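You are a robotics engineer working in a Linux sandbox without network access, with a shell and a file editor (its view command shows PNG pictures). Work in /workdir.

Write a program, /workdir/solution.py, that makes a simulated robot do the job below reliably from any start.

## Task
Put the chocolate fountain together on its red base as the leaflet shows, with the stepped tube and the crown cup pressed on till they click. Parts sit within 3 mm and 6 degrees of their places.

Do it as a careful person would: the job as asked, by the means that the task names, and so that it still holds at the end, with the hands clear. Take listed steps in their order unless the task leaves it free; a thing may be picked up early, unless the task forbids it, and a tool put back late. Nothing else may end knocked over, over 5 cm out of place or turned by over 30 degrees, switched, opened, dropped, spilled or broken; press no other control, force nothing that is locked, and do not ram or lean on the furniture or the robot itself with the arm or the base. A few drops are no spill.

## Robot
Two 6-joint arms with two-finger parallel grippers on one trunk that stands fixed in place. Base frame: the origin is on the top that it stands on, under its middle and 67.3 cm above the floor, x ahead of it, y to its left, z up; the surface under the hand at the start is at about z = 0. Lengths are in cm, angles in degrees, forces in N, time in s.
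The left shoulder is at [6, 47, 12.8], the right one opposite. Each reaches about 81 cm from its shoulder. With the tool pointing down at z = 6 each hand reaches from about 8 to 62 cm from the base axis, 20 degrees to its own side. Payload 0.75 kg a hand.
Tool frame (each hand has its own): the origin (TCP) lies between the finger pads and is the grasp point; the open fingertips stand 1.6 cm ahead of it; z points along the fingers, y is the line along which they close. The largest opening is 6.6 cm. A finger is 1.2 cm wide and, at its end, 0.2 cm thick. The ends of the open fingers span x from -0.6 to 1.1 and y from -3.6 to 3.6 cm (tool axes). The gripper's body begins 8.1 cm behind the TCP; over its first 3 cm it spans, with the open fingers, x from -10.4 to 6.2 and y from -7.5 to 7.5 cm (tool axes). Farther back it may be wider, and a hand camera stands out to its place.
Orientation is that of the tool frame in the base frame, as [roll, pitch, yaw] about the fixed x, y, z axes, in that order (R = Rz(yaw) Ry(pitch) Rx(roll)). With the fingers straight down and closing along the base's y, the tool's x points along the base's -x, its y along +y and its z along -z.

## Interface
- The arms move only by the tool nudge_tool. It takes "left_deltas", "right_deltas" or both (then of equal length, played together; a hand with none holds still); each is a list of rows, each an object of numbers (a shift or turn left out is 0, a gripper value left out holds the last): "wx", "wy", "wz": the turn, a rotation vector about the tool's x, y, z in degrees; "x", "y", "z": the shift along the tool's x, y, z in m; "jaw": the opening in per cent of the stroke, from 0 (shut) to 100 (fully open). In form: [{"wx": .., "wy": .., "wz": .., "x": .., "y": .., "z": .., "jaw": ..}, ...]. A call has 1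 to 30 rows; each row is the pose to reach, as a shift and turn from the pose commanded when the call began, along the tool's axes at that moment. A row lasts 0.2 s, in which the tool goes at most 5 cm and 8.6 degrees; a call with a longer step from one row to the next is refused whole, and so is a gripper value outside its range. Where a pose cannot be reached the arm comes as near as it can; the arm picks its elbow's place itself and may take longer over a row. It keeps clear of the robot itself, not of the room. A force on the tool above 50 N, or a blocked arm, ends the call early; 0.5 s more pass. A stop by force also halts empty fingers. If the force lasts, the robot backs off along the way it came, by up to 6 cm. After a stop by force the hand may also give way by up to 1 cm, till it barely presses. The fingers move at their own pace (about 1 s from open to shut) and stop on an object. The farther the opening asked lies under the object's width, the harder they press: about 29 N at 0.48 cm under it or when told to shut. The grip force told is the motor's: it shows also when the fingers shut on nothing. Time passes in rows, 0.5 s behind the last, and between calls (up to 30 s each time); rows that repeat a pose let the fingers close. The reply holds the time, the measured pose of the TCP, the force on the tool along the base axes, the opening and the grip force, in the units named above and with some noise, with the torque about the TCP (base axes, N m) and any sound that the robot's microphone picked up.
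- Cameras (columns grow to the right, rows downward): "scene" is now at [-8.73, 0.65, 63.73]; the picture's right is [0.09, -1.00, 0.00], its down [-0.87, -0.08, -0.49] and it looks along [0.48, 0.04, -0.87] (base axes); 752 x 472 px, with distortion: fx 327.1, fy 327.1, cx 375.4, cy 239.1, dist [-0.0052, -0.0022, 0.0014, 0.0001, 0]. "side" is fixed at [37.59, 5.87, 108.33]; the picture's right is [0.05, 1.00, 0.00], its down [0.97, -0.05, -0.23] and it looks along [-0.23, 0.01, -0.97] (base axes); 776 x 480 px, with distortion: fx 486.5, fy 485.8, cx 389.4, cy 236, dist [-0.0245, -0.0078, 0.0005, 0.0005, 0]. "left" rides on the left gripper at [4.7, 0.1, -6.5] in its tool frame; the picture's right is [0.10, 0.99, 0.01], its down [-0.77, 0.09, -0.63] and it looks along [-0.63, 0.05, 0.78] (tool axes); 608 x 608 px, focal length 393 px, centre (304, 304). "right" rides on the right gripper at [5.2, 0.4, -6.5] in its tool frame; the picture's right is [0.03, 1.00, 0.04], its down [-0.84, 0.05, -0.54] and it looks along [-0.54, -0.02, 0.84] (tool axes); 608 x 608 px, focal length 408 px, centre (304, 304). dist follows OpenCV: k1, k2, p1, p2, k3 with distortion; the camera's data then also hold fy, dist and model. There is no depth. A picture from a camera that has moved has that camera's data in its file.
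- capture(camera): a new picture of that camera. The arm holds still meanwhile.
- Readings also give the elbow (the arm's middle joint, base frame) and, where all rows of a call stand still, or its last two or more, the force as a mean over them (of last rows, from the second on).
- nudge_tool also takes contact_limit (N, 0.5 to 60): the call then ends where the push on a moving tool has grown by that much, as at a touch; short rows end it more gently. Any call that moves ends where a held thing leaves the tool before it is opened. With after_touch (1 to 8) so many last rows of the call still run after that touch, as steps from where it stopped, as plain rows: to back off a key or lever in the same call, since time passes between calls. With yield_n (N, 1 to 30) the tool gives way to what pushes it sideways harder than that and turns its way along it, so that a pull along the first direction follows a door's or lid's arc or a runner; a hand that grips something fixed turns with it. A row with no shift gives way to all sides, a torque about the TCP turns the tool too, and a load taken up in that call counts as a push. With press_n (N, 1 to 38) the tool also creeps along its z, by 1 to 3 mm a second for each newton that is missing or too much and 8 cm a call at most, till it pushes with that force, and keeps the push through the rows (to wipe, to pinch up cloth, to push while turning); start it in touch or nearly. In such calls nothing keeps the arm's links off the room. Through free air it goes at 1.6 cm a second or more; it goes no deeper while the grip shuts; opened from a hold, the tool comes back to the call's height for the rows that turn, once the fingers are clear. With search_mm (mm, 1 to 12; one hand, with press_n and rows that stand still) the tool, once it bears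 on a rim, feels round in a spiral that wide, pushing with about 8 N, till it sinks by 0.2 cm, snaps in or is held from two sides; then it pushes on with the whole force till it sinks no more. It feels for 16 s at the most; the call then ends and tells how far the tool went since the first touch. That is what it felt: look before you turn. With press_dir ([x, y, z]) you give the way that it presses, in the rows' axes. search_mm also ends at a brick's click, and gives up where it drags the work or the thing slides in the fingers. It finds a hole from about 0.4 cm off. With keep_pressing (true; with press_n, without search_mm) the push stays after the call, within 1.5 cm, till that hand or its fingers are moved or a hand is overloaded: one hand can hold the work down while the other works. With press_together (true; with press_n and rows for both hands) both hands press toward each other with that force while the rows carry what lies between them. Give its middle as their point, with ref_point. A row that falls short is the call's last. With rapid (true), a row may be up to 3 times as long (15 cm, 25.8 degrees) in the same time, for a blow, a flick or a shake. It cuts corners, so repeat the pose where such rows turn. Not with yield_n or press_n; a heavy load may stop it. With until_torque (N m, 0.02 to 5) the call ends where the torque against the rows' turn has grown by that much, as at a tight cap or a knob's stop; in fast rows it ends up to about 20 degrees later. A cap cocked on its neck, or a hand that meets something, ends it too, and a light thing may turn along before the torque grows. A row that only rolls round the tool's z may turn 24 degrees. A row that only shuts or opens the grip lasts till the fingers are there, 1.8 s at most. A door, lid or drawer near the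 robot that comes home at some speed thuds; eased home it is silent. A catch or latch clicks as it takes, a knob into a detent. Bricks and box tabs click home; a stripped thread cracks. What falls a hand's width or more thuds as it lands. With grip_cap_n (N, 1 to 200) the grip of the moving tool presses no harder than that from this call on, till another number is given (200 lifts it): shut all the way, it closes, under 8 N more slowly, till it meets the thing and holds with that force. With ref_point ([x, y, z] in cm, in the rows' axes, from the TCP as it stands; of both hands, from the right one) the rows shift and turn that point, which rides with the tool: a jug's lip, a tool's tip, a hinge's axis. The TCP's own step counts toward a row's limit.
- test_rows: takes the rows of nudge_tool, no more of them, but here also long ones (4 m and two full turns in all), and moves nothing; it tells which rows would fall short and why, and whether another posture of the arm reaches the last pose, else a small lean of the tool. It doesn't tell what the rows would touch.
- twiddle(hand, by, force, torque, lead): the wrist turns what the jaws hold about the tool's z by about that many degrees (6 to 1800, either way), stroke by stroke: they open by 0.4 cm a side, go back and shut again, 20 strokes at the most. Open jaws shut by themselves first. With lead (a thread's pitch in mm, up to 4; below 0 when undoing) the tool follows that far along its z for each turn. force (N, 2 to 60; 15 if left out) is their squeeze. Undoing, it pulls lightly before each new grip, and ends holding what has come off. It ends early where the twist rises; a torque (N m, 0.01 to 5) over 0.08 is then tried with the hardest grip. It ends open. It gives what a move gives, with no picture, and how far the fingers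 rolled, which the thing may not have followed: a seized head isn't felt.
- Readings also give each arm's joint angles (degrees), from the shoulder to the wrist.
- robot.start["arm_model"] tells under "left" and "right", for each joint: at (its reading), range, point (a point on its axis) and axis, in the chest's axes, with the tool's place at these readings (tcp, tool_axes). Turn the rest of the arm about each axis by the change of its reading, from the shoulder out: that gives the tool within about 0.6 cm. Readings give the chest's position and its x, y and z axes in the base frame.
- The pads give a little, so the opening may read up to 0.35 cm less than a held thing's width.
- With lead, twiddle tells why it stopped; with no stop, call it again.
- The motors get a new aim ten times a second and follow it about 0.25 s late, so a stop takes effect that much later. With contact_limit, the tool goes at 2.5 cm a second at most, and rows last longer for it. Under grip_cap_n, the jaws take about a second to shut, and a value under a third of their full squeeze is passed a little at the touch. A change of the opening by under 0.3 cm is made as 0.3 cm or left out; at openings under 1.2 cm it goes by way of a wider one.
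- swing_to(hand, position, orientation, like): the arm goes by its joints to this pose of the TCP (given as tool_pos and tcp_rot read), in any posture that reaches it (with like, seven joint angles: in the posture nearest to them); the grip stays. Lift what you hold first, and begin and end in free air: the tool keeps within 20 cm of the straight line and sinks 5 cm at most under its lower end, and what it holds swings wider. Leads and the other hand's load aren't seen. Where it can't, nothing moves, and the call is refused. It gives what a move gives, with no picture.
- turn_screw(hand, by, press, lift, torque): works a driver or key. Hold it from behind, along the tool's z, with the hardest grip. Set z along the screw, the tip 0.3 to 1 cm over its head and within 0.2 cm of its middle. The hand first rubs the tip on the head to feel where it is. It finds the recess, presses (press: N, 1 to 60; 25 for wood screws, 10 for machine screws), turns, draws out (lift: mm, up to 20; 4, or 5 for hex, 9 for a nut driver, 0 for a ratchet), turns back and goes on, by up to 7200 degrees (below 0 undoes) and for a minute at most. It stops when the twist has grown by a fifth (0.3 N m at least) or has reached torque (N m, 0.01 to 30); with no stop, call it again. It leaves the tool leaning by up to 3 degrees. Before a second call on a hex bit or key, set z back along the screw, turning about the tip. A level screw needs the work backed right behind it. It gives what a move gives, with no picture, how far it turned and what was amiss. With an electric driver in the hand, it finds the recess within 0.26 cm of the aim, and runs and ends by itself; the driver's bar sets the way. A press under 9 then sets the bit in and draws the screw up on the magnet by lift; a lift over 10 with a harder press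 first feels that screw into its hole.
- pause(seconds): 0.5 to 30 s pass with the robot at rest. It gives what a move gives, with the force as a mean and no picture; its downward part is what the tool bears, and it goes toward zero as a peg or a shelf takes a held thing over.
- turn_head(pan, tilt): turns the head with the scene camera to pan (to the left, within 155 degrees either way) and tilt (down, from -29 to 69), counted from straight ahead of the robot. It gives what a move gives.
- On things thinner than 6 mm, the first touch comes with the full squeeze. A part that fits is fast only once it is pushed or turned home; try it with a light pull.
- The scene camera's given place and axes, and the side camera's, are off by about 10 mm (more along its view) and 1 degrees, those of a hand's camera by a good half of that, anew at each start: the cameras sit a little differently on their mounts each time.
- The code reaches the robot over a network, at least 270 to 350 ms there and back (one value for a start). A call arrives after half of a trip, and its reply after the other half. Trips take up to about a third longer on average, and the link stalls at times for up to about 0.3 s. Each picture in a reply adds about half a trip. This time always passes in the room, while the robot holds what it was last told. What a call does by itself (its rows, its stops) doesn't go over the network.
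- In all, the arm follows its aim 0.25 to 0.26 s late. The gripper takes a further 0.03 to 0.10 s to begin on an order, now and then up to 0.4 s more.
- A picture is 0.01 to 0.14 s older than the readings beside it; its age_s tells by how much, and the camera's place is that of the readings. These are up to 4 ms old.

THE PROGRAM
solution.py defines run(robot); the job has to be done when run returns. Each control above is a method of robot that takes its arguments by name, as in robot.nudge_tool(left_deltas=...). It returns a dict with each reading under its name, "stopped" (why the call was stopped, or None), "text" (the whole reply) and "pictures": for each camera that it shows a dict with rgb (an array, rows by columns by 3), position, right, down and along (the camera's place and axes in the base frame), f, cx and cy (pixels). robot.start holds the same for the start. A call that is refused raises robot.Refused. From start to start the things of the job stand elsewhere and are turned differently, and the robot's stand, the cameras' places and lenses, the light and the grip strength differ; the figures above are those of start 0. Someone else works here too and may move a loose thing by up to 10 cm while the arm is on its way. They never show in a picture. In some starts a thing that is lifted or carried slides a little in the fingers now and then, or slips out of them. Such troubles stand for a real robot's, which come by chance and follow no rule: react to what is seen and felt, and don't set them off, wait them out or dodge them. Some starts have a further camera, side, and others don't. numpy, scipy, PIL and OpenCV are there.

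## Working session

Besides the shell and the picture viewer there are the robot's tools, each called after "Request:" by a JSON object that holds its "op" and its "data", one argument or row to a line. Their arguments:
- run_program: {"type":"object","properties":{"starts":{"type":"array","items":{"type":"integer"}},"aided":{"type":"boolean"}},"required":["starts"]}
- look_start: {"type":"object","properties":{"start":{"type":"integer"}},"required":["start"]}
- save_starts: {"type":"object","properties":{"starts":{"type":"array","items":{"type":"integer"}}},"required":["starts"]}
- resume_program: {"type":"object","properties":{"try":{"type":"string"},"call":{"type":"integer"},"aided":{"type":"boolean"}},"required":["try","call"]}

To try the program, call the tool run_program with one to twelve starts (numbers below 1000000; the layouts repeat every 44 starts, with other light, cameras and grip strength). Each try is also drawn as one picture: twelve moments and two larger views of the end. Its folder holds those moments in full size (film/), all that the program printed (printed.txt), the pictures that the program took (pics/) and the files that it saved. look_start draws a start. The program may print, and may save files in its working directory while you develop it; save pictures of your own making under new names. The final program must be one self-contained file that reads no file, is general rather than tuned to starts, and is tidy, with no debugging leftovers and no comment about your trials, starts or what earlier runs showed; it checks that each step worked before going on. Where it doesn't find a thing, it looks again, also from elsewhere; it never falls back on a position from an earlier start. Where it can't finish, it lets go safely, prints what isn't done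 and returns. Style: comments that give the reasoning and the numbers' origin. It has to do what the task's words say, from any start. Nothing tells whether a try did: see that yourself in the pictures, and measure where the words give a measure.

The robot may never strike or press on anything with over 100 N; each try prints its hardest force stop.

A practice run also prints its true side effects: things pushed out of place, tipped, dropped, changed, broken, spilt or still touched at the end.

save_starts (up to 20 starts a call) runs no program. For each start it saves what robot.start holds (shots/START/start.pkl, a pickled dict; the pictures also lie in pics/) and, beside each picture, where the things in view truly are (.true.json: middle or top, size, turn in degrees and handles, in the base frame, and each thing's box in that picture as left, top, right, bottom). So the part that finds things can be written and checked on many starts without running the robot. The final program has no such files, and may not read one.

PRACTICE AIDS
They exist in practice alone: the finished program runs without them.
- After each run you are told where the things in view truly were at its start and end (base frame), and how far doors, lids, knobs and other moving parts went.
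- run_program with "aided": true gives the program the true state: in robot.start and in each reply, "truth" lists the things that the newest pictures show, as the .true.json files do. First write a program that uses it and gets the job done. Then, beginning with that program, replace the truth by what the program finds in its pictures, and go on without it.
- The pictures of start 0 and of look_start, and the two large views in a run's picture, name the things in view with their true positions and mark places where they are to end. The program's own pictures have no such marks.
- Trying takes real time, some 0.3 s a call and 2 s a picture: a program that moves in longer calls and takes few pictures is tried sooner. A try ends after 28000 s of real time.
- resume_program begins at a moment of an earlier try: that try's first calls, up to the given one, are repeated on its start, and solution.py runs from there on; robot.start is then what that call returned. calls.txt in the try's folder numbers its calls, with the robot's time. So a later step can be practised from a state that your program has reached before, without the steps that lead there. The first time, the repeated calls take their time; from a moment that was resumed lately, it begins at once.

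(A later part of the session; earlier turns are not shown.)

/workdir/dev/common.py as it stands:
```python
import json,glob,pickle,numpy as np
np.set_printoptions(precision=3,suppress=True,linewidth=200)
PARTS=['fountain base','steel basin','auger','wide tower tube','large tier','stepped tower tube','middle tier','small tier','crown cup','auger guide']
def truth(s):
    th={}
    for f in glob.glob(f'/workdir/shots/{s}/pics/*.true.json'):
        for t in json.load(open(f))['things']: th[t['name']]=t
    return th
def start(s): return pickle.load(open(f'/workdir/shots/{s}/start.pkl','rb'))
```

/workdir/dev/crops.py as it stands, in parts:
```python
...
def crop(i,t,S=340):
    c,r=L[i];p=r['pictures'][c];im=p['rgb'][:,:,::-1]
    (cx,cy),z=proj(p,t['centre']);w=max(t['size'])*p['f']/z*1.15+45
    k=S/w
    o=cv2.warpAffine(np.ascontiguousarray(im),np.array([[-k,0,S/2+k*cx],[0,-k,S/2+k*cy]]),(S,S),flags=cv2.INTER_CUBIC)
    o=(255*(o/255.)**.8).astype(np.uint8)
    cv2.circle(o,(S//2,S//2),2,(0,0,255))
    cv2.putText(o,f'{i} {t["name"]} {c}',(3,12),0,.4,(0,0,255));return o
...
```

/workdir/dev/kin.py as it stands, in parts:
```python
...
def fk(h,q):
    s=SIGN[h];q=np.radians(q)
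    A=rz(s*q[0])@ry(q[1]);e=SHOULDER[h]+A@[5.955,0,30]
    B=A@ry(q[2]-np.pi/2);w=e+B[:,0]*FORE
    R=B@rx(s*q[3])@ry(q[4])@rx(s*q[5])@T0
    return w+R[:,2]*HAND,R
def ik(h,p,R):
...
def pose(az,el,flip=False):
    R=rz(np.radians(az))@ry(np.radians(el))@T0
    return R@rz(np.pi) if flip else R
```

View /workdir/v/m1.png

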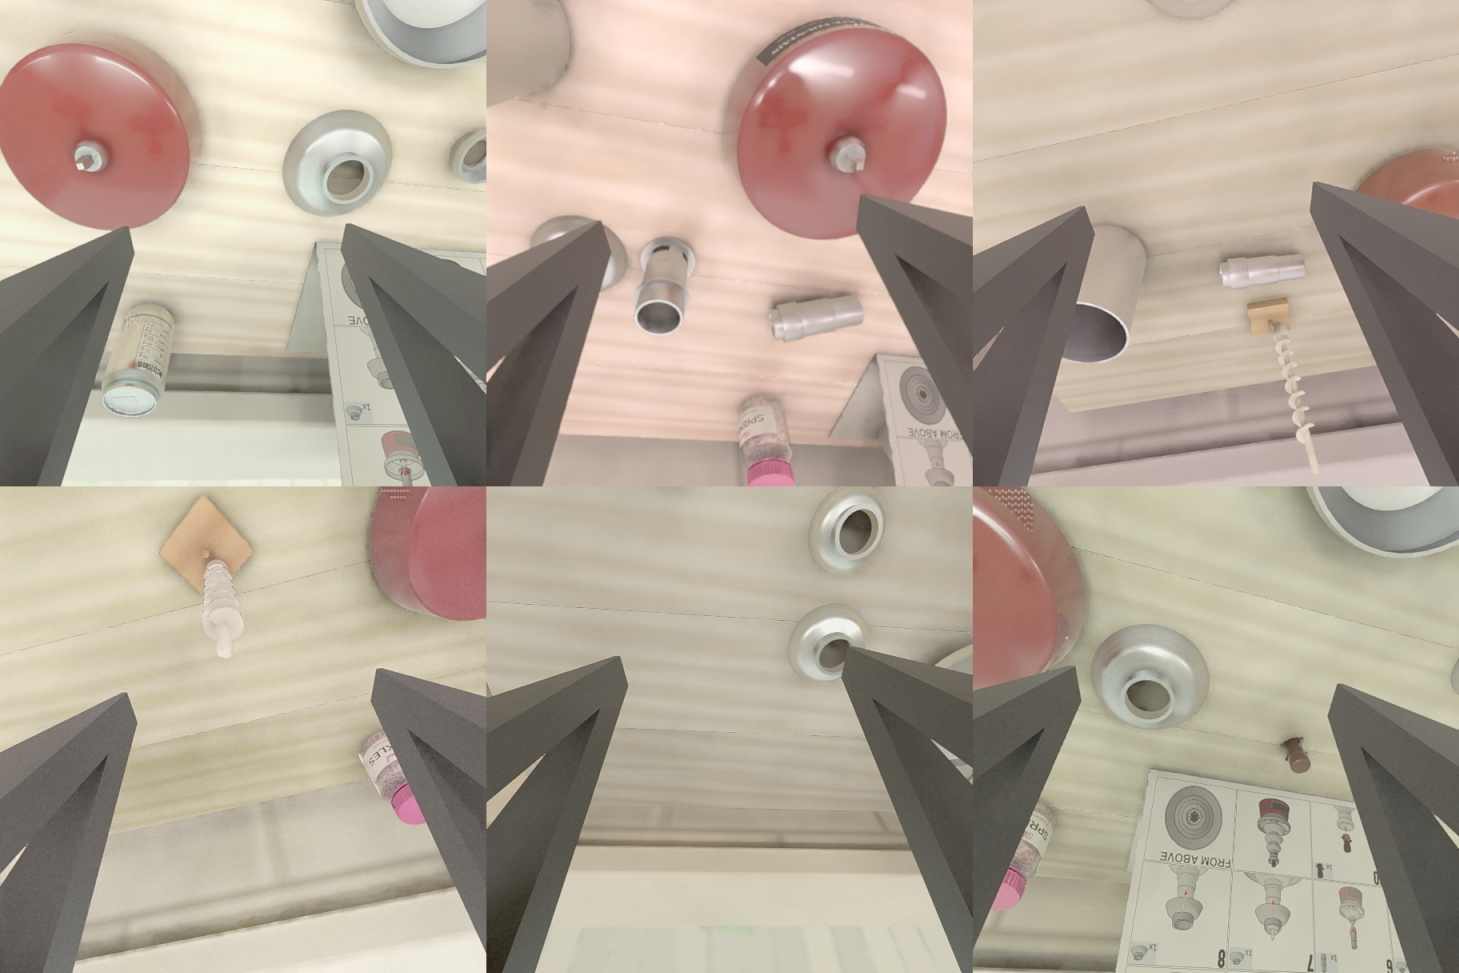

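```bash
cd /workdir; cat > dev/vis0.py <<'E'
import numpy as np,cv2
from scipy.spatial.transform import Rotation as Rot
from scipy.ndimage import gaussian_filter1d
def rigid(shift=(0,0,0),turn=(0,0,0)):
    T=np.eye(4);T[:3,:3]=cv2.Rodrigues(np.array(turn,float))[0];T[:3,3]=shift;return T
def apply(T,P): return np.asarray(P)@T[:3,:3].T+T[:3,3]
inv=np.linalg.inv
class View:
    def __init__(s,pic):
        s.rgb=pic['rgb'];s.img=np.log(s.rgb.astype(np.float32)+25)
        s.pose=np.eye(4);s.pose[:3,:3]=Rot.from_matrix(np.c_[pic['right'],pic['down'],pic['along']]).as_matrix();s.pose[:3,3]=pic['position']
        s.f=np.array([pic['f'],pic.get('fy',pic['f'])]);s.c=np.array([pic['cx'],pic['cy']])-.5;s.dist=pic.get('dist')
    def pixels(s,P):
        x=P[...,:2]/np.maximum(P[...,2:],.5)
        if s.dist is not None:
            k1,k2,p1,p2,k3=s.dist;r=np.minimum((x*x).sum(-1,keepdims=True),3)
            x=x*(1+r*(k1+r*(k2+r*k3))+2*(x@[p2,p1])[...,None])+r*[p2,p1]
        return x*s.f+s.c
    def edges(s,uv,n,reach):
        t=n[:,::-1]*[1,-1];k=np.arange(-reach-2,reach+2.1,.5)
        g=(uv[:,None,None]+n[:,None,None]*k[:,None]+t[:,None,None]*np.array([-2,-1,0,1,2.])[:,None,None]).astype(np.float32)
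        v=cv2.remap(s.img,g.reshape(len(uv),-1,2),None,cv2.INTER_LINEAR,borderMode=cv2.BORDER_REPLICATE).reshape(len(uv),5,-1,3).mean(1)
        m=np.sqrt((gaussian_filter1d(v,1.3,axis=1,order=1)**2).mean(2))*2
        a,b,c=m[:,:-2],m[:,1:-1],m[:,2:]
        peak=(b>a)&(b>=c);d=k[1:-1]+.25*(a-c)/np.minimum(a-2*b+c,-1e-9)
        w=peak*b*b/(b*b+.02**2)
        o=np.argsort(-w,1)[:,:6]
        return np.take_along_axis(np.where(peak,d,0),o,1),np.take_along_axis(w,o,1)
class Wire:
    def __init__(s,lines): s.lines=[np.array(l,float) for l in lines]
class Lathe:
    """profile: closed (r,z) loop anticlockwise (up the outside); third value 1 marks a crease"""
    def __init__(s,prof):
        p=np.array(prof,float);s.a=p[:,:2];s.b=np.roll(s.a,-1,0);s.crease=p[:,2]
    def outline(s,eye,step):
        P=[];T=[];I=[]
        rho=np.hypot(*eye[:2]);az=np.arctan2(eye[1],eye[0])
        for i,((r,z),(r2,z2)) in enumerate(zip(s.a,s.b)):
            if s.crease[i]:
                n=int(np.clip(2*np.pi*r/step,10,90));a=az+np.arange(n)*2*np.pi/n
                P.append(np.c_[r*np.cos(a),r*np.sin(a),a*0+z]);T.append(np.c_[-np.sin(a),np.cos(a),a*0]);I.append(np.c_[a*0+i,a*0,a])
            if z2-z>.05 and r>0:
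                c=(r+(eye[2]-z)*(r2-r)/(z2-z))/max(rho,1e-6)
                if abs(c)<.95:
                    n=max(1,int(np.hypot(r2-r,z2-z)/step));u=(np.arange(n)+.5)/n
                    for a in az+np.arccos(c)*np.array([1,-1]):
                        e=np.array([[np.cos(a),np.sin(a),0],[0,0,1]]);d=(s.b[i]-s.a[i])@e
                        P.append(s.a[i]@e+u[:,None]*d);T.append(np.tile(d/np.linalg.norm(d),(n,1)));I.append(np.c_[u*0+i,u,u*0+a])
        return np.vstack(P),np.vstack(T),np.vstack(I)
    def hides(s,eye,P,gap=.06):
        d=eye-P;L=np.linalg.norm(d,axis=1,keepdims=True);d=d/L
        (r,z),(dr,dz)=s.a.T,(s.b-s.a).T
        r=r-.004*np.sign(dz);dz=np.where(abs(dz)<1e-4,1e-4,dz);k=dr/dz
        r0=r+k*(P[:,2:]-z);r1=k*d[:,2:]
        A=(d[:,:2]**2).sum(1,keepdims=True)-r1*r1;B=(d[:,:2]*P[:,:2]).sum(1,keepdims=True)-r0*r1;C=(P[:,:2]**2).sum(1,keepdims=True)-r0*r0
        D=B*B-A*C;root=np.sqrt(np.maximum(D,0));hit=np.zeros(len(P),bool)
        for sg in(1,-1):
            t=(-B+sg*root)/(A+1e-12);u=(P[:,2:]+t*d[:,2:]-z)/dz
            hit|=((D>0)&(t>gap)&(t<L)&(u>=0)&(u<=1)).any(1)
        return hit
def normals(view,A,P,T):
    uv=view.pixels(apply(A,P));t=view.pixels(apply(A,P+.01*T))-uv;t/=np.linalg.norm(t,axis=1,keepdims=True)+1e-12
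    return uv,t[:,::-1]*[1,-1]
def assign(d,w,r,sig):
    k=w*np.exp(-.5*((d-r[:,None])/sig)**2);S=k.sum(1)
    return (k*d).sum(1)/(S+1e-9),S/(S+.25)
def tool(r,h):
    T=np.eye(4);T[:3,:3]=Rot.from_euler('xyz',r[h+'_tcp_rot'],degrees=True).as_matrix();T[:3,3]=r[h+'_tool_pos'];return T
E
cat > dev/fingers.py <<'E'
from common import *
from vis0 import *
from scipy.optimize import least_squares
from scipy.sparse import lil_matrix
# per finger: outer back, tip outer, tip inner +x, tip inner -x, inner back
F0=np.array([[[1.9,s*4.7,-2.5],[.6,s*3.5,1.6],[.6,s*3.3,1.6],[-.6,s*3.3,1.6],[-1.3,s*3.3,-4]] for s in(-1,1)],float)
N=[24,2,10,30]
def samples(F):
    P=[];T=[]
    for f in F:
        for i,n in enumerate(N):
            u=(np.arange(n)+1)/(n+1);d=f[i+1]-f[i];P.append(f[i]+u[:,None]*d);T.append(np.tile(d,(n,1)))
    return np.vstack(P),np.vstack(T)
V=[]
for s in range(60):
    d=start(s)
    for h in('left','right'):
        v=View(d['pictures'][h]);v.mount=inv(tool(d,h))@v.pose;v.id=(s,h)
        g=cv2.GaussianBlur(v.rgb.max(2),(0,0),1.2);m=(g<.42*np.percentile(g,70)).astype(np.uint8)
        m=cv2.morphologyEx(m,cv2.MORPH_OPEN,np.ones((5,5)))
        v.real=v.img;v.bin=cv2.GaussianBlur(np.dstack([m]*3).astype(np.float32),(0,0),1);V.append(v)
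X=np.zeros((len(V),6));F=F0.copy();SG=np.array([.35]*3+[.007]*3)
free=np.ones((2,5,3),bool);free[:,0,2]=free[:,4,2]=False;free[:,2,1]=False
for it,(reach,sig) in enumerate([(50,25),(40,18),(30,12),(20,8),(12,5),(8,3),(6,2),(5,1.5),(4,1),(4,.8),(4,.8),(4,.8)]):
    P,T=samples(F);nf=free.sum();H=np.eye(nf)/.5**2;g=-(F-F0)[free]/.5**2;keep=[];Q=[]
    for j,v in enumerate(V):
        v.img=v.bin if sig>2 else v.real
        A=inv(v.mount@rigid(X[j,:3],X[j,3:]));uv,n=normals(v,A,P,T)
        d,w=v.edges(uv,n,reach);t,c=assign(d,w,np.zeros(len(P)),sig);c*=((uv>4)&(uv<603)).all(1)
        q=c.sum()/((uv>4)&(uv<603)).all(1).sum();Q.append(q)
        f=lambda x,P:(v.pixels(apply(inv(v.mount@rigid(x[:3],x[3:])),P))*n).sum(1)
        b=f(X[j],P);Jc=np.array([(f(X[j]+e*1e-5,P)-b)/1e-5 for e in np.eye(6)]).T
        Jf=[]
        for k in range(nf):
            G=F.copy();G[tuple(np.argwhere(free)[k])]+=1e-5;Jf.append((f(X[j],samples(G)[0])-b)/1e-5)
        Jf=np.array(Jf).T;W=c/sig**2
        Hc=inv(Jc.T*W@Jc+np.diag(SG**-2));gc=Jc.T@(W*t)-X[j]/SG**2;B=Jc.T*W@Jf
        if it<8 or q>.65: H+=Jf.T*W@Jf-B.T@Hc@B;g+=Jf.T@(W*t)-B.T@Hc@gc
        keep.append((Hc,gc,B,np.sqrt((c*t*t).sum()/c.sum())))
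    df=np.linalg.solve(H,g);F[free]+=df
    for j,(Hc,gc,B,_) in enumerate(keep): X[j]+=Hc@(gc-B@df)
    print(it,np.percentile(Q,[5,25,50]),np.median([k[3] for k in keep]))
print(F);ok=np.array(Q)>.65;print(ok.sum(),X[ok].mean(0),X[ok].std(0),abs(X[ok]).max(0));print(np.sqrt(np.diag(inv(H))));print(np.sqrt(np.diag(keep[0][0])))
print(np.linalg.norm(X[ok,:3],axis=1)[:30],np.degrees(np.linalg.norm(X[ok,3:],axis=1))[:30])
E
cd dev; time python3 fingers.py
```

```text
0 [0.553 0.682 0.754] 17.622702052785808
1 [0.683 0.786 0.796] 5.454830110338753
2 [0.738 0.793 0.798] 2.620533267351114
3 [0.75  0.791 0.798] 1.7691959224810483
4 [0.733 0.782 0.795] 1.1215519677861443
5 [0.688 0.745 0.756] 0.7844010722394157
6 [0.732 0.774 0.794] 0.7230622252188175
7 [0.702 0.749 0.765] 0.45323415828189684
8 [0.606 0.718 0.729] 0.32230252108561935
9 [0.579 0.699 0.707] 0.2671091682145534
10 [0.585 0.701 0.712] 0.23327133829926538
11 [0.584 0.701 0.713] 0.22318908556062178
[[[ 1.766 -4.759 -2.5  ]
  [ 1.035 -3.195  1.107]
  [ 2.395 -3.3    1.276]
  [ 0.192 -3.092  0.931]
  [-1.556 -3.567 -4.   ]]

 [[ 1.765  4.591 -2.5  ]
  [ 1.016  3.053  1.129]
  [ 2.2    3.3    1.614]
  [ 0.152  2.957  0.986]
  [-1.587  3.424 -4.   ]]]
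110 [-0.027  0.015  0.022 -0.     0.    -0.   ] [0.352 0.325 0.582 0.005 0.007 0.006] [0.967 0.92  1.586 0.014 0.019 0.018]
[0.041 0.072 0.051 0.04  0.088 0.395 0.067 0.057 0.037 0.083 0.082 0.043 0.041 0.08  0.052 0.046 0.089 0.301 0.065 0.06  0.045 0.089 0.088 0.051]
[0.017 0.015 0.008 0.002 0.002 0.001]
[0.723 0.768 0.813 0.67  0.623 0.282 0.987 0.389 0.593 0.524 1.376 1.069 0.653 0.544 0.739 1.083 0.646 0.67  0.57  0.554 0.627 0.555 1.011 0.627 1.121 0.412 1.666 0.637 0.712 0.121] [0.543 0.459 0.436 0.792 0.362 0.679 0.344 0.35  0.428 1.03  0.549 0.475 0.546 0.22  1.329 0.589 0.385 0.279 0.788 0.39  0.735 0.63  0.5   0.559 0.477 0.689 0.909 0.554 0.255 0.871]
real	0m10.837s
user	0m9.359s
sys	0m1.419s
```

```bash
cd /workdir; cat > dev/exlib.py <<'E'
import pickle,time
def hom(p,R):
    T=np.eye(4);T[:3,:3]=R;T[:3,3]=p;return T
class Ex:
    def __init__(s,robot):
        s.robot=robot;s.r=robot.start;s.cmd={};s.log=[];s.pics=[];s.tag=''
        s.T={t['name']:t for t in robot.start['truth']}
    def q(s,h): q=s.r[h+'_joint angles'];return np.array(q[:2]+q[3:])
    def note(s,h,r): s.r=r;s.log.append((s.tag,h,s.cmd[h].copy(),{k:v for k,v in r.items() if k not in('pictures',)}));return r
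    def swingq(s,h,q):
        p,R=fk(h,q)
        try: r=s.robot.swing_to(hand=h,position=p.tolist(),orientation=Rot.from_matrix(R).as_euler('xyz',degrees=True).tolist(),like=[float(v) for v in [q[0],q[1],0,*q[2:]]])
        except s.robot.Refused as e:
            print('refused',h,p,e);return False
        s.cmd[h]=np.array(q,float);s.note(h,r);return True
    def sol(s,h,p,R):
        qs=ik(h,np.array(p,float),R)
        if not qs: print('no ik',h,p);return None
        return min(qs,key=lambda q:abs(q-s.q(h)).sum())
    def swing(s,h,p,R):
        q=s.sol(h,p,R);return q is not None and s.swingq(h,q)
    def rows(s,h,qs,jaw=None,**kw):
        A=np.linalg.inv(hom(*fk(h,s.cmd[h])));rows=[]
        for q in qs:
            D=A@hom(*fk(h,q));row=dict(zip(('x','y','z','wx','wy','wz'),np.r_[D[:3,3]/100,Rot.from_matrix(D[:3,:3]).as_rotvec(degrees=True)].tolist()))
            if jaw is not None: row['jaw']=jaw
            rows.append(row)
        r=s.robot.nudge_tool(**{h+'_deltas':rows},**kw);s.cmd[h]=np.array(qs[-1]);return s.note(h,r)
    def line(s,h,d,n,**kw):
        p,R=fk(h,s.cmd[h]);return s.rows(h,[s.sol(h,p+np.array(d)*(i+1)/n,R) for i in range(n)],**kw)
    def cap(s,c):
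        r=s.robot.capture(camera=c);s.pics.append((s.tag,c,r['pictures'][c],{k:v for k,v in s.r.items() if k!='pictures'},r['truth'],dict(s.cmd)))
        s.T.update({t['name']:t for t in r['truth']});return r
    def look(s,h,t,az,el,d,flip=False):
        R=pose(az,el,flip);p=np.array(t)-R@(np.array([5,0,-6.5])+np.array([-.64,0,.768])*d)
        if s.swing(h,p,R): return s.cap(h)
    def save(s): pickle.dump((s.log,s.pics,s.T),open('log.pkl','wb'))
E
cat > dev/ex2.py <<'E'
def run(robot):
    E=Ex(robot);rng=np.random.default_rng(0)
    E.tag='jaw'
    E.swing('left',[35,40,25],pose(0,90));E.swing('right',[30,-30,28],pose(0,90))
    for h in('left','right'):
        for j in(100,60,30,0,100):
            r=E.rows(h,[E.cmd[h]],jaw=j);print(j,r[h+'_opening'],r[h+'_grasp_force'],r[h+'_tool_pos'],r['clock'],list(r['pictures']));
            if j!=100 or len(E.pics)%4==0 : E.cap(h)
    E.tag='body'
    E.swing('left',[35,5,22],pose(0,90));E.look('right',[35,5,30],90,35,30)
    E.swing('left',[35,5,22],pose(-90,90));E.cap('right')
    E.swing('left',[35,5,30],pose(-90,0));E.cap('right')
    E.swing('left',[35,40,25],pose(0,90))
    h='right'
    for p,az,el in(([30,-2,25],62,35),([25,-20,15],55,80),([45,5,25],80,35)):
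        E.tag='go';E.swing(h,p,pose(az,el));q0=E.cmd[h].copy()
        E.tag='stair'
        for k in list(range(1,9))+list(range(7,-9,-1))+list(range(-7,1)):
            E.rows(h,[q0+.3*k])
        for i in range(6):
            E.tag='dither';q=q0+rng.uniform(-1,1,6)
            E.rows(h,[q+a*np.array([.4,1,1,.5,.7,.4]) for a in(1,1,-.85,-.85,.7,.7,-.55,-.55,.4,.4,-.25,-.25,0)])
        for i in range(8):
            E.tag='rand';q=q0+rng.uniform(-3,3,6);c=E.cmd[h]
            E.rows(h,[c+(q-c)*u for u in(.25,.5,.75,1)])
    E.tag='press';E.swing(h,[22,-17,3],pose(60,90));E.rows(h,[E.cmd[h]],jaw=0)
    for i in range(12):
        r=E.line(h,[0,0,-.4],1);print(fk(h,E.cmd[h])[0].round(2),r[h+'_tool_pos'],r[h+'_wrist_force'],r['stopped'])
    r=E.line(h,[0,0,5],3)
    r=E.line(h,[0,0,-6],20,contact_limit=5);print(r['text'])
    r=robot.nudge_tool(right_deltas=[{}]);print(r[h+'_tool_pos'],r[h+'_wrist_force'])
    r=robot.nudge_tool(right_deltas=[{'z':-.04}]);print(r[h+'_tool_pos'],r[h+'_wrist_force'])
    E.save()
E
cat dev/kin.py dev/exlib.py dev/ex2.py > solution.py
```

```text
(no output)
```

Request:
{"op": "run_program", "data": {
  "starts": [35],
  "aided": true
}}

```text
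start 35: the program ran to its end; ended at 269 s after 188 calls; force stops 1, the hardest at 63 N; side effects: none; picture: runs/006_start35/film.png
truly, at the start (base frame, cm): fountain base middle [16.5, -2.2, 4.1], turned 159.0 degrees; steel basin middle [46.0, 14.4, 1.7], turned -132.0 degrees; auger middle [46.3, -41.6, 9.1], turned -123.0 degrees; wide tower tube middle [5.1, -23.2, 3.7], turned 146.0 degrees; large tier middle [27.3, 20.3, 1.3], turned -113.0 degrees; middle tier middle [20.6, -40.4, 1.2], turned -113.0 degrees; small tier middle [43.1, -14.1, 1.0], turned 95.0 degrees; auger guide middle [33.5, -6.2, 1.5], turned -75.0 degrees; stepped tower tube middle [27.1, -26.9, 1.3], turned -38.0 degrees; crown cup middle [43.9, 32.7, 0.9], turned -24.0 degrees; jar of sprinkles middle [46.8, 47.7, 4.6], turned 88.0 degrees; leaflet middle [69.3, 20.6, 11.9], turned -99.0 degrees; drying peg middle [47.0, -40.5, 1.0], turned -48.0 degrees
truly, at the end (base frame, cm): fountain base middle [16.5, -2.2, 4.1], turned 159.0 degrees; steel basin middle [46.0, 14.4, 1.7], turned -132.0 degrees; auger middle [46.3, -41.6, 9.1], turned -123.0 degrees; wide tower tube middle [5.1, -23.2, 3.7], turned 146.0 degrees; large tier middle [27.3, 20.3, 1.3], turned -113.0 degrees; middle tier middle [20.6, -40.4, 1.2], turned -113.0 degrees; small tier middle [43.1, -14.1, 1.0], turned 95.0 degrees; auger guide middle [33.5, -6.2, 1.5], turned -75.0 degrees; stepped tower tube middle [27.1, -26.9, 1.3], turned -38.0 degrees; crown cup middle [43.9, 32.7, 0.9], turned -24.0 degrees; jar of sprinkles middle [46.8, 47.7, 4.6], turned 88.0 degrees; drying peg middle [47.0, -40.5, 1.0], turned -48.0 degrees; leaflet middle [69.3, 20.6, 11.9], turned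 -99.0 degrees; pint of strawberry ice cream middle [61.8, -32.7, 4.2], turned 149.0 degrees; bottle of water middle [63.9, -10.4, 9.1], turned -85.0 degrees
5 []
30 2.01 0.1 [35.05, 40.1, 24.09] 7.5 []
0 0.0 25.7 [35.01, 40.07, 24.17] 9.2 []
100 6.56 0.0 [35.0, 40.05, 24.17] 11.5 []
100 6.6 0.1 [29.91, -29.95, 27.95] 13.1 []
60 4.01 0.1 [29.97, -29.98, 27.88] 14.5 []
30 2.01 0.1 [30.02, -30.03, 27.86] 16.2 []
0 0.0 25.8 [29.99, -30.0, 27.85] 18.1 []
100 6.56 0.0 [30.0, -29.99, 27.72] 20.4 []
solution.py:81: UserWarning: Gimbal lock detected. Setting third angle to zero since it is not possible to uniquely determine all angles.
  E.swing('left',[35,5,30],pose(-90,0));E.cap('right')
[ 22.  -17.    2.6] [21.94, -17.17, 2.18] [0.9, 2.3, 0.2] None
[ 22.  -17.    2.2] [21.98, -17.15, 1.98] [-0.2, 1.6, 0.4] None
[ 22.  -17.    1.8] [22.0, -17.1, 1.72] [0.2, 0.9, 1.6] None
[ 22.  -17.    1.4] [22.02, -17.11, 1.36] [0.2, -0.2, 5.6] None
[ 22. -17.   1.] [22.01, -17.11, 1.35] [-2.6, -4.6, 17.7] None
[ 22.  -17.    0.6] [22.01, -17.12, 1.34] [-5.8, -9.4, 30.0] None
[ 22.  -17.    0.2] [22.01, -17.12, 1.33] [-7.9, -14.4, 43.2] None
[ 22.  -17.   -0.2] [22.03, -17.12, 1.36] [0.9, 1.2, 1.1] stopped in row 1 (right hand): the force on the tool passed its limit at 63 N (the readings are from after the stop); the commanded pose is now the measured one
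[ 22.  -17.   -0.6] [22.1, -16.96, 1.34] [-2.1, -1.0, 8.9] None
[ 22. -17.  -1.] [22.09, -16.96, 1.34] [-4.1, -5.9, 20.7] None
[ 22.  -17.   -1.4] [22.09, -16.97, 1.33] [-7.0, -10.3, 32.1] None
[ 22.  -17.   -1.8] [22.09, -16.97, 1.33] [-7.4, -14.2, 44.9] None
clock: 266.7
left_tool_pos: [34.98, 39.89, 23.98]
left_tcp_rot: [179.7, -1.7, 179.8]
left_wrist_force: [-0.2, 0.7, -0.6]
left_torque: [0.01, 0.08, 0.02]
left_opening: 6.56
left_grasp_force: 0.0
left_joint angles: [13.7, -10.4, 0.0, 99.3, 0.1, 92.9, 13.5]
left_elbow: [6.5, 46.89, 43.4]
right_tool_pos: [22.13, -16.86, 1.36]
right_tcp_rot: [-180.0, 0.5, -119.7]
right_wrist_force: [1.4, 1.3, 3.4]
right_torque: [0.1, -0.08, -0.02]
right_opening: 0.0
right_grasp_force: 0.0
right_joint angles: [61.8, 10.8, 0.0, 120.5, 0.0, 48.2, 1.4]
right_elbow: [11.4, -36.89, 41.1]
right joints allow a turn about the tool's z of: [170.0, -170.0]
chest position: [0.01, 0.01, 12.79]
chest axes: [[1.0, 0.0, 0.0], [0.0, 1.0, 0.0], [0.0, 0.0, 1.0]]
head pan, tilt: [-9.4, 59.1]
stops so far: 1, the hardest at 63 N
stopped in row 15 (right hand): the force on the tool changed by as much as was asked; the commanded pose now lies on the row's line, as far along as the tool got
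[22.13, -16.86, 1.36] [2.1, 3.1, 1.2]
[21.81, -17.47, 4.56] [0.1, -0.6, -1.8]
```

```bash
cd /workdir; cd dev; python3 - <<'E'
from common import *
from kin import *
import cv2
log,pics,T=pickle.load(open('../runs/006_start35/log.pkl','rb'))
np.set_printoptions(precision=2)
def jac(h,q):
    p,R=fk(h,q);J=[]
    for e in np.eye(6):
        p2,R2=fk(h,q+e*1e-3);J.append(np.r_[(p2-p)/100,Rot.from_matrix(R2@R.T).as_rotvec()]/np.radians(1e-3))
    return np.array(J).T
D=[];k=0
for tag,h,c,r in log:
    if tag in('jaw','body'): continue
    q=r[h+'_joint angles'];q=np.array(q[:2]+q[3:]);tau=jac(h,q).T@np.r_[r[h+'_wrist_force'],r[h+'_torque']]
    k+=1
    if k<49 or (tag=='dither') or (tag=='press' and k<151): print(tag[:4],q-c,tau,r[h+'_tool_pos']-fk(h,c)[0])
    if k<151:D.append(np.r_[q-c,tau])
D=np.array(D)
for j in range(6): print(np.polyfit(D[:,j],D[:,6+j],1),np.corrcoef(D[:,j],D[:,6+j])[0,1])
o=[(255*(p[2]['rgb'][::-1,::-1,::-1]/255.)**.6).astype(np.uint8) for p in pics if p[0]=='body']+[p[2]['rgb'][:,:,::-1] for p in pics[1:4]]
cv2.imwrite('../v/m1.png',cv2.resize(np.vstack([np.hstack(o[:3]),np.hstack(o[3:6])]),None,fx=.85,fy=.85,interpolation=cv2.INTER_AREA))
E
```

```text
go [-0.19  0.16  0.7   0.67  0.74 -0.53] [-0.69 -0.69  0.36 -0.06  0.36  0.04] [-0.1  -0.31 -0.93]
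stai [-0.09  0.16  0.4  -0.53  0.04  0.37] [ 0.05 -0.71 -0.14  0.04 -0.03  0.03] [ 0.09 -0.14 -0.49]
stai [ 0.01  0.16  0.1  -0.43 -0.06  0.07] [ 0.33 -0.11 -0.29  0.05 -0.15  0.01] [ 0.03  0.01 -0.18]
stai [-0.29  0.16  0.    0.27  0.24 -0.33] [ 0.1  -0.44 -0.4   0.   -0.2  -0.01] [ 0.16 -0.11 -0.18]
stai [-0.09  0.26  0.1  -0.43  0.24  0.37] [ 0.02 -0.38 -0.38  0.04 -0.23  0.03] [ 0.14 -0.09 -0.3 ]
stai [-0.29  0.16  0.3   0.17 -0.06 -0.53] [ 0.32 -0.7  -0.72  0.02 -0.31 -0.02] [ 0.13 -0.16 -0.36]
stai [-0.09  0.26  0.2  -0.33 -0.06  0.27] [ 0.35 -0.6  -0.52  0.09 -0.24  0.03] [ 0.06 -0.06 -0.34]
stai [-0.09  0.16  0.3  -0.03 -0.26 -0.23] [ 0.09 -0.3  -0.3   0.01 -0.17  0.  ] [ 0.09 -0.1  -0.34]
stai [-0.09  0.26  0.1  -0.13  0.04 -0.03] [-0.52 -0.25 -0.21 -0.05 -0.14  0.03] [ 0.08 -0.03 -0.25]
stai [ 0.01  0.56  0.4   0.27  0.54 -0.23] [ 0.44 -0.25 -0.04  0.03  0.06 -0.04] [-0.16 -0.13 -0.91]
stai [ 0.11  0.86  0.7   0.07  0.34 -0.03] [ 0.22  0.04 -0.04  0.08  0.05  0.04] [-0.22 -0.12 -1.35]
stai [ 0.11  1.16  0.9   0.07  0.34 -0.33] [0.3  0.74 0.55 0.09 0.25 0.04] [-0.23 -0.15 -1.78]
stai [ 0.11  1.46  0.9  -0.03  0.34  0.27] [-0.26  1.05  0.73 -0.07  0.24 -0.03] [-0.18 -0.09 -2.04]
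stai [ 0.21  1.56  0.8   0.37  0.64 -0.23] [-0.12  1.29  0.97  0.07  0.32  0.08] [-0.29 -0.06 -2.19]
stai [ 0.21  1.46  0.8  -0.83  0.24  0.87] [-0.58  0.45 -0.24 -0.08 -0.14  0.01] [-0.08 -0.03 -1.98]
stai [ 0.31  1.56  1.   -0.33  0.54  0.57] [-0.21  1.48  1.28 -0.01  0.51  0.03] [-0.23 -0.02 -2.27]
stai [ 0.21  1.36  0.9  -0.23  0.34  0.17] [0.19 1.27 0.48 0.04 0.13 0.01] [-0.21  0.03 -2.01]
stai [ 0.31  1.46  0.8  -0.63  0.64  0.77] [-0.33  0.85  0.43 -0.02  0.14  0.03] [-0.2   0.01 -2.14]
stai [ 0.11  1.56  0.8   0.27  0.44 -0.23] [ 0.02  1.26  0.82 -0.04  0.31 -0.06] [-0.11  0.09 -2.12]
stai [ 0.21  1.56  0.8   0.17  0.64 -0.43] [-0.14  0.94  0.93  0.    0.42  0.02] [-0.22  0.12 -2.26]
stai [ 0.21  1.36  1.   -0.03  0.54  0.17] [ 0.25  1.08  1.02  0.02  0.45 -0.02] [-0.19  0.07 -2.22]
stai [ 0.21  1.56  0.7  -0.13  0.64  0.17] [-0.8   1.17  0.86 -0.08  0.29  0.02] [-0.07  0.15 -2.16]
stai [ 0.21  1.46  0.8   0.17  0.74 -0.33] [ 0.36  0.76  0.72  0.03  0.33 -0.02] [-0.16  0.14 -2.19]
stai [ 0.21  1.46  0.8  -0.13  0.34  0.37] [-0.14  0.35 -0.01  0.01  0.02  0.03] [-0.11  0.19 -2.1 ]
stai [0.11 1.46 1.   0.07 0.64 0.07] [-0.22  1.1   0.79  0.01  0.33  0.03] [-0.01  0.07 -2.3 ]
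stai [-0.09  1.16  0.7   0.47  0.14 -0.73] [ 0.21  0.62  0.39  0.02  0.03 -0.  ] [ 0.11  0.09 -1.64]
stai [-0.09  0.86  0.4  -0.23  0.04  0.17] [ 0.13 -0.11 -0.31 -0.   -0.19 -0.03] [ 0.16  0.07 -1.06]
stai [ 0.01  0.56  0.1  -0.93  0.14  0.97] [-0.05  0.2  -0.21  0.03 -0.2   0.04] [ 0.13  0.06 -0.58]
stai [-0.19  0.26  0.1   0.17  0.04 -0.33] [-0.07 -0.19 -0.3  -0.05 -0.22 -0.03] [ 0.18 -0.04 -0.31]
stai [ 0.11  0.16  0.2  -0.33  0.14  0.07] [ 0.38 -0.03 -0.21  0.05 -0.17  0.  ] [-0.04 -0.04 -0.32]
stai [-0.09  0.16  0.   -0.13  0.14 -0.03] [-0.27 -1.24 -1.21 -0.02 -0.52  0.02] [ 0.11 -0.01 -0.18]
stai [ 0.01  0.16  0.3  -0.83 -0.16  0.87] [-0.11 -0.42 -0.43  0.02 -0.19  0.04] [ 0.05 -0.04 -0.26]
stai [-0.09  0.06  0.2  -0.13 -0.06 -0.13] [ 0.01 -0.76 -1.01  0.05 -0.46  0.05] [ 0.1  -0.08 -0.21]
dith [ 0.13  0.82  0.22 -0.16  0.11  0.05] [ 0.03 -0.15 -0.73  0.03 -0.3   0.03] [-0.01  0.14 -0.95]
dith [ 0.09  0.8   0.52  0.4   0.1  -0.43] [-0.13 -0.16 -0.03 -0.04 -0.06 -0.02] [-0.12  0.04 -1.2 ]
dith [ 0.09  0.79  0.44 -0.48  0.21  0.29] [-0.06  0.15 -0.22  0.03 -0.11  0.05] [-0.04  0.02 -1.17]
dith [ 0.11  0.82  0.55  0.42  0.09 -0.62] [0.28 0.21 0.15 0.03 0.01 0.  ] [-0.1   0.03 -1.23]
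dith [ 0.08  0.79  0.51  0.01  0.16 -0.03] [-0.07  0.07  0.2  -0.04  0.08 -0.02] [-0.1  -0.03 -1.14]
dith [ 0.03  0.88  0.63  0.13  0.08 -0.25] [ 0.15  0.11  0.13  0.02  0.03 -0.  ] [-0.05  0.01 -1.28]
rand [-0.01  0.23  0.1   0.53  0.11 -0.56] [ 0.07 -1.08 -0.95  0.   -0.28 -0.02] [-0.1   0.04 -0.29]
rand [-0.16  1.53  0.85 -0.47  0.57  0.33] [-0.1   0.95  0.72 -0.05  0.29 -0.03] [ 0.16 -0.1  -2.24]
rand [ 0.1   0.27 -0.12  0.44  0.08 -0.28] [-0.24 -0.68 -0.55 -0.04 -0.25  0.  ] [-0.09  0.15 -0.13]
rand [-0.21  1.36  0.9   0.29  0.75 -0.54] [-0.    0.96  0.9  -0.03  0.36 -0.03] [ 0.11 -0.15 -2.18]
rand [-0.12  1.07  0.96  0.39  0.34 -0.46] [ 0.1   0.81  0.94 -0.01  0.43 -0.02] [ 0.08 -0.07 -1.89]
rand [0.11 0.21 0.01 0.34 0.16 0.01] [-0.01 -0.76 -1.08  0.02 -0.45  0.03] [-0.13  0.08 -0.23]
rand [ 0.06  0.23  0.1  -0.58  0.41  0.7 ] [ 0.01 -0.63 -0.62  0.   -0.19 -0.01] [ 0.01 -0.06 -0.37]
rand [-0.19  1.6  -0.14  0.29  0.66 -0.34] [-0.19  0.15 -1.08 -0.04 -0.54 -0.  ] [ 0.2   0.14 -1.45]
go [ 0.25  0.96  0.07 -0.03 -0.43  0.16] [-0.12  0.01 -1.22 -0.04 -0.91  0.  ] [-0.06  0.21 -0.6 ]
dith [-0.08  0.59  0.45 -0.09  0.04 -0.3 ] [-0.14  0.11  0.05 -0.08 -0.02 -0.01] [-0.04 -0.21 -0.59]
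dith [-0.1   0.52  0.54  0.04  0.01 -0.35] [-0.16  0.1   0.32 -0.07  0.14 -0.01] [-0.1  -0.25 -0.6 ]
dith [0.15 0.61 0.39 0.03 0.11 0.1 ] [0.08 0.19 0.58 0.09 0.22 0.02] [-0.2  -0.13 -0.6 ]
dith [ 0.15  0.61  0.44 -0.11 -0.01  0.2 ] [-0.11  0.03 -0.21 -0.03 -0.17  0.01] [-0.13 -0.15 -0.63]
dith [-0.03  0.49  0.54  0.01  0.13  0.03] [-0.06  0.01  0.04 -0.04  0.   -0.  ] [-0.14 -0.27 -0.65]
dith [-0.07  0.53  0.51  0.04 -0.01 -0.37] [ 0.15  0.24  0.38  0.05  0.02 -0.03] [-0.12 -0.2  -0.6 ]
dith [-0.05  1.3   0.67 -0.11  0.29 -0.28] [ 0.55  0.78  1.23 -0.09  0.73  0.05] [ 0.09  0.04 -2.02]
dith [-0.05  1.39  0.22 -0.24  0.17 -0.11] [-0.36  0.2  -0.49  0.01 -0.55  0.01] [ 0.17  0.08 -1.77]
dith [-0.01  1.52  0.47 -0.06  0.2  -0.25] [-0.12  0.12 -0.31 -0.03 -0.31 -0.03] [ 0.13  0.16 -2.06]
dith [ 0.12  1.2   0.53 -0.18 -0.16 -0.37] [-0.47  0.48  0.05 -0.13 -0.26  0.  ] [ 0.04  0.17 -1.81]
dith [ 0.07  1.34  0.69 -0.16  0.21 -0.16] [ 0.28  1.28  1.43 -0.16  0.67  0.06] [ 0.03  0.1  -2.  ]
dith [-0.04  1.24  0.81 -0.29  0.08 -0.  ] [ 0.38  1.03  1.03 -0.15  0.49 -0.03] [ 0.11 -0.02 -2.05]
pres [-0.23  1.36 -0.12  0.4  -0.14 -0.33] [-0.2   0.14 -1.17 -0.04 -0.84  0.02] [ 0.   -0.1  -0.74]
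pres [-0.13  1.36 -0.12  0.1   0.16 -0.33] [-0.03  0.42 -0.57 -0.06 -0.61 -0.01] [-0.05 -0.17 -0.75]
pres [-0.13  0.87 -0.18  0.1   0.52 -0.33] [ 0.1  -0.19 -0.86  0.04 -0.35  0.  ] [-0.06 -0.17 -0.42]
pres [-0.13  0.37 -0.04 -0.    0.37 -0.23] [ 0.33 -0.16 -0.49  0.17 -0.14 -0.01] [-0.02 -0.15 -0.22]
pres [-0.13  0.16  0.02  0.    0.22 -0.23] [ 0.04 -0.51 -0.59  0.1  -0.05  0.04] [ 0.   -0.1  -0.08]
pres [-0.13  0.14 -0.11  0.    0.37 -0.23] [-0.11 -1.72 -1.06 -0.    0.19  0.02] [ 0.02 -0.11 -0.04]
pres [-0.13 -0.39 -0.23  0.    1.02 -0.23] [ 0.04 -5.2  -1.66  0.03  1.27 -0.  ] [ 0.01 -0.11  0.35]
pres [-0.13 -1.03 -0.34  0.    1.57 -0.23] [ 0.22 -8.65 -2.08  0.12  2.48  0.01] [ 0.01 -0.12  0.74]
pres [-0.13 -1.67 -0.44 -0.    2.12 -0.23] [  0.02 -12.38  -2.78   0.06   3.68   0.03] [ 0.01 -0.12  1.13]
[-0.04  0.01] -0.018242479737331105
[ 1.52 -1.3 ] 0.7128695169845987
[ 1.68 -0.76] 0.8308477311742828
[ 0.01 -0.01] 0.040677447915357316
[ 1.01 -0.21] 0.640439047208747
[0.03 0.01] 0.2833221677820001
```

View /workdir/v/m1.png

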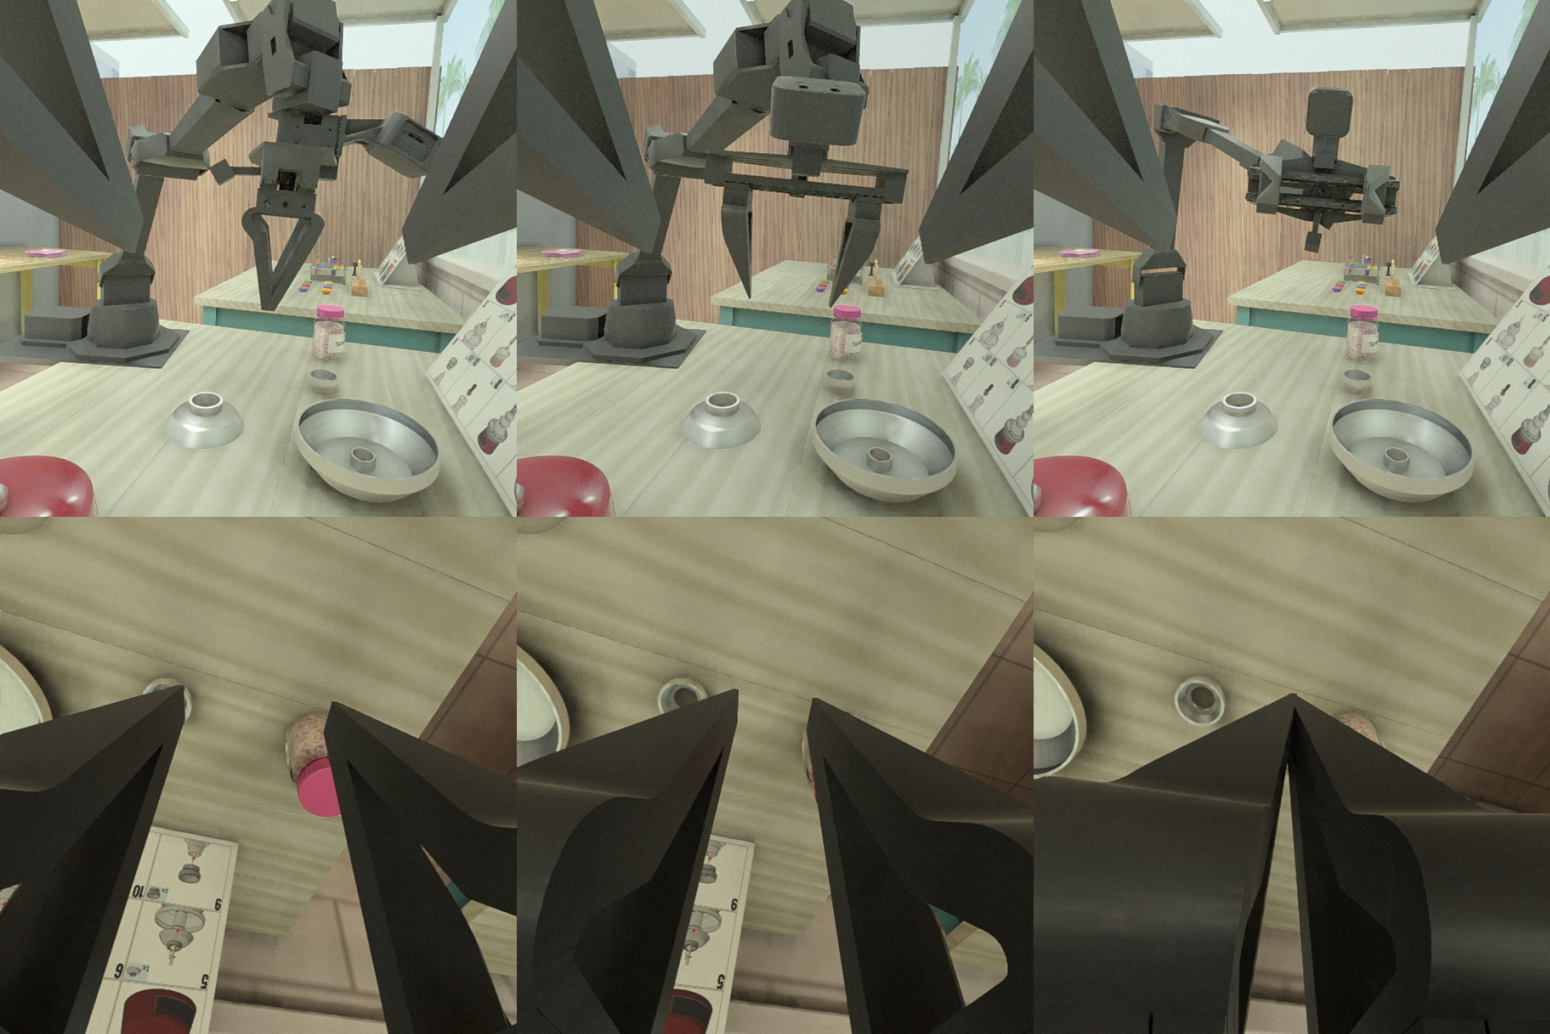

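```bash
cd /workdir/dev; python3 - <<'E'
s=open('fingers.py').read()
s=s.replace("[[1.9,s*4.7,-2.5],[.6,s*3.5,1.6],[.6,s*3.3,1.6],[-.6,s*3.3,1.6],[-1.3,s*3.3,-4]]","[[1.7,s*5,-2.5],[.7,s*3.4,1.6],[-.3,s*3.3,1.6],[-1.9,s*3.8,-4]]").replace("N=[24,2,10,30]","N=[24,10,30]")
s=s.replace("free=np.ones((2,5,3),bool);free[:,0,2]=free[:,4,2]=False;free[:,2,1]=False","free=np.ones((2,4,3),bool);free[:,0,2]=free[:,3,2]=False;free[:,2,1]=False")
s=s.replace("SG=np.array([.35]*3+[.007]*3)","SG=np.array([.38,.33,.55]+[.007]*3)")
s+='''
log,pics,T_=pickle.load(open('../runs/006_start35/log.pkl','rb'))
for tag,h,p,r,_,_ in pics[:8]:
    op=r[h+'_opening']
    if op<3: continue
    j=[v.id for v in V].index((35,h));x=X[j].copy();v=View(p);m=inv(tool(r,h))@v.pose
    G=F.copy();G[:,:,1]-=np.sign(G[:,:,1])*(6.6-op)/2;P,T=samples(G)
    for sig in(3,2,1,1,.8,.8):
        A=inv(m@rigid(x[:3],x[3:]));uv,n=normals(v,A,P,T);d,w=v.edges(uv,n,6);t,c=assign(d,w,np.zeros(len(P)),sig);c*=((uv>4)&(uv<603)).all(1)
        f=lambda x:(v.pixels(apply(inv(m@rigid(x[:3],x[3:])),P))*n).sum(1)
        J=np.array([(f(x+e*1e-5)-f(x))/1e-5 for e in np.eye(6)]).T;W=c/sig**2
        x+=np.linalg.solve(J.T*W@J+np.diag(SG**-2),J.T@(W*t)-x/SG**2)
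    print(h,op,x,c.mean(),m[:3,3])
pickle.dump(({v.id:v.mount@rigid(x[:3],x[3:]) for v,x in zip(V,X)},F),open('mounts.pkl','wb'))
print([V[j].id for j in np.where(~ok)[0]])
'''
open('fingers.py','w').write(s)
E
python3 fingers.py | tail -25; cd ..; python3 - <<'E'
import cv2,numpy as np
P='runs/005_start35/pics/'
def c(f,x,y,w,S=520):
    im=cv2.imread(P+f);k=S/w
    o=cv2.warpAffine(im,np.array([[-k,0,S/2+k*x],[0,-k,S/2+k*y]]),(S,S),flags=cv2.INTER_CUBIC);return (255*(o/255.)**.8).astype(np.uint8)
cv2.imwrite('v/m1.png',np.vstack([np.hstack([c('017_right.png',306,298,70),c('020_right.png',300,328,80),c('022_right.png',292,335,80)]),np.hstack([c('027_left.png',288,216,70),c('030_left.png',285,222,70),c('032_left.png',275,220,260)])]))
E
```

```text
5 [0.699 0.77  0.79 ] 0.6878443305047885
6 [0.758 0.8   0.819] 0.708259231314011
7 [0.73  0.799 0.808] 0.40732727674227454
8 [0.669 0.788 0.795] 0.27555784963212915
9 [0.611 0.788 0.792] 0.21137072792495362
10 [0.625 0.79  0.795] 0.16672067339644947
11 [0.662 0.792 0.796] 0.1568761992393917
[[[ 1.606 -5.239 -2.5  ]
  [ 0.8   -3.339  1.652]
  [-0.202 -3.3    1.566]
  [-2.156 -3.828 -4.   ]]

 [[ 1.619  5.181 -2.5  ]
  [ 0.782  3.347  1.674]
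  [-0.215  3.3    1.575]
  [-2.16   3.82  -4.   ]]]
115 [ 0.038 -0.    -0.005 -0.     0.    -0.   ] [0.383 0.347 0.65  0.005 0.007 0.006] [1.122 0.918 1.807 0.015 0.02  0.016]
[0.037 0.038 0.04  0.007 0.051 0.04  0.05  0.055 0.016 0.037 0.035 0.04  0.006 0.051 0.041 0.05  0.056 0.014]
[0.018 0.016 0.008 0.002 0.002 0.001]
[0.772 0.712 0.931 0.611 0.718 1.117 0.319 0.96  0.403 0.504 0.569 0.657 1.396 1.138 0.693 0.714 0.79  1.272 0.57  0.69  0.691 0.626 0.646 0.65  1.215 0.66  1.078 0.435 1.878 0.694] [0.505 0.478 0.349 0.734 0.384 0.652 0.685 0.32  0.355 0.425 0.485 1.025 0.558 0.494 0.615 0.248 1.426 0.625 0.393 0.299 0.708 0.437 0.534 0.632 0.463 0.578 0.507 0.759 0.855 0.508]
left 6.6 [-0.657  0.551  0.54  -0.006 -0.001 -0.004] 0.7157875645093734 [ 5.373 -0.015 -6.764]
left 4.01 [-0.668  0.584  0.53  -0.004 -0.    -0.005] 0.7844664450112397 [ 5.383 -0.016 -6.763]
left 6.56 [-0.697  0.514  0.534 -0.007 -0.001 -0.003] 0.7175668112578385 [ 5.35   0.026 -6.792]
right 4.01 [-0.077 -0.528  0.143  0.01  -0.012  0.005] 0.6990146556822329 [ 5.004  0.436 -6.545]
[(12, 'right'), (21, 'right'), (28, 'right'), (45, 'left'), (46, 'right')]
```

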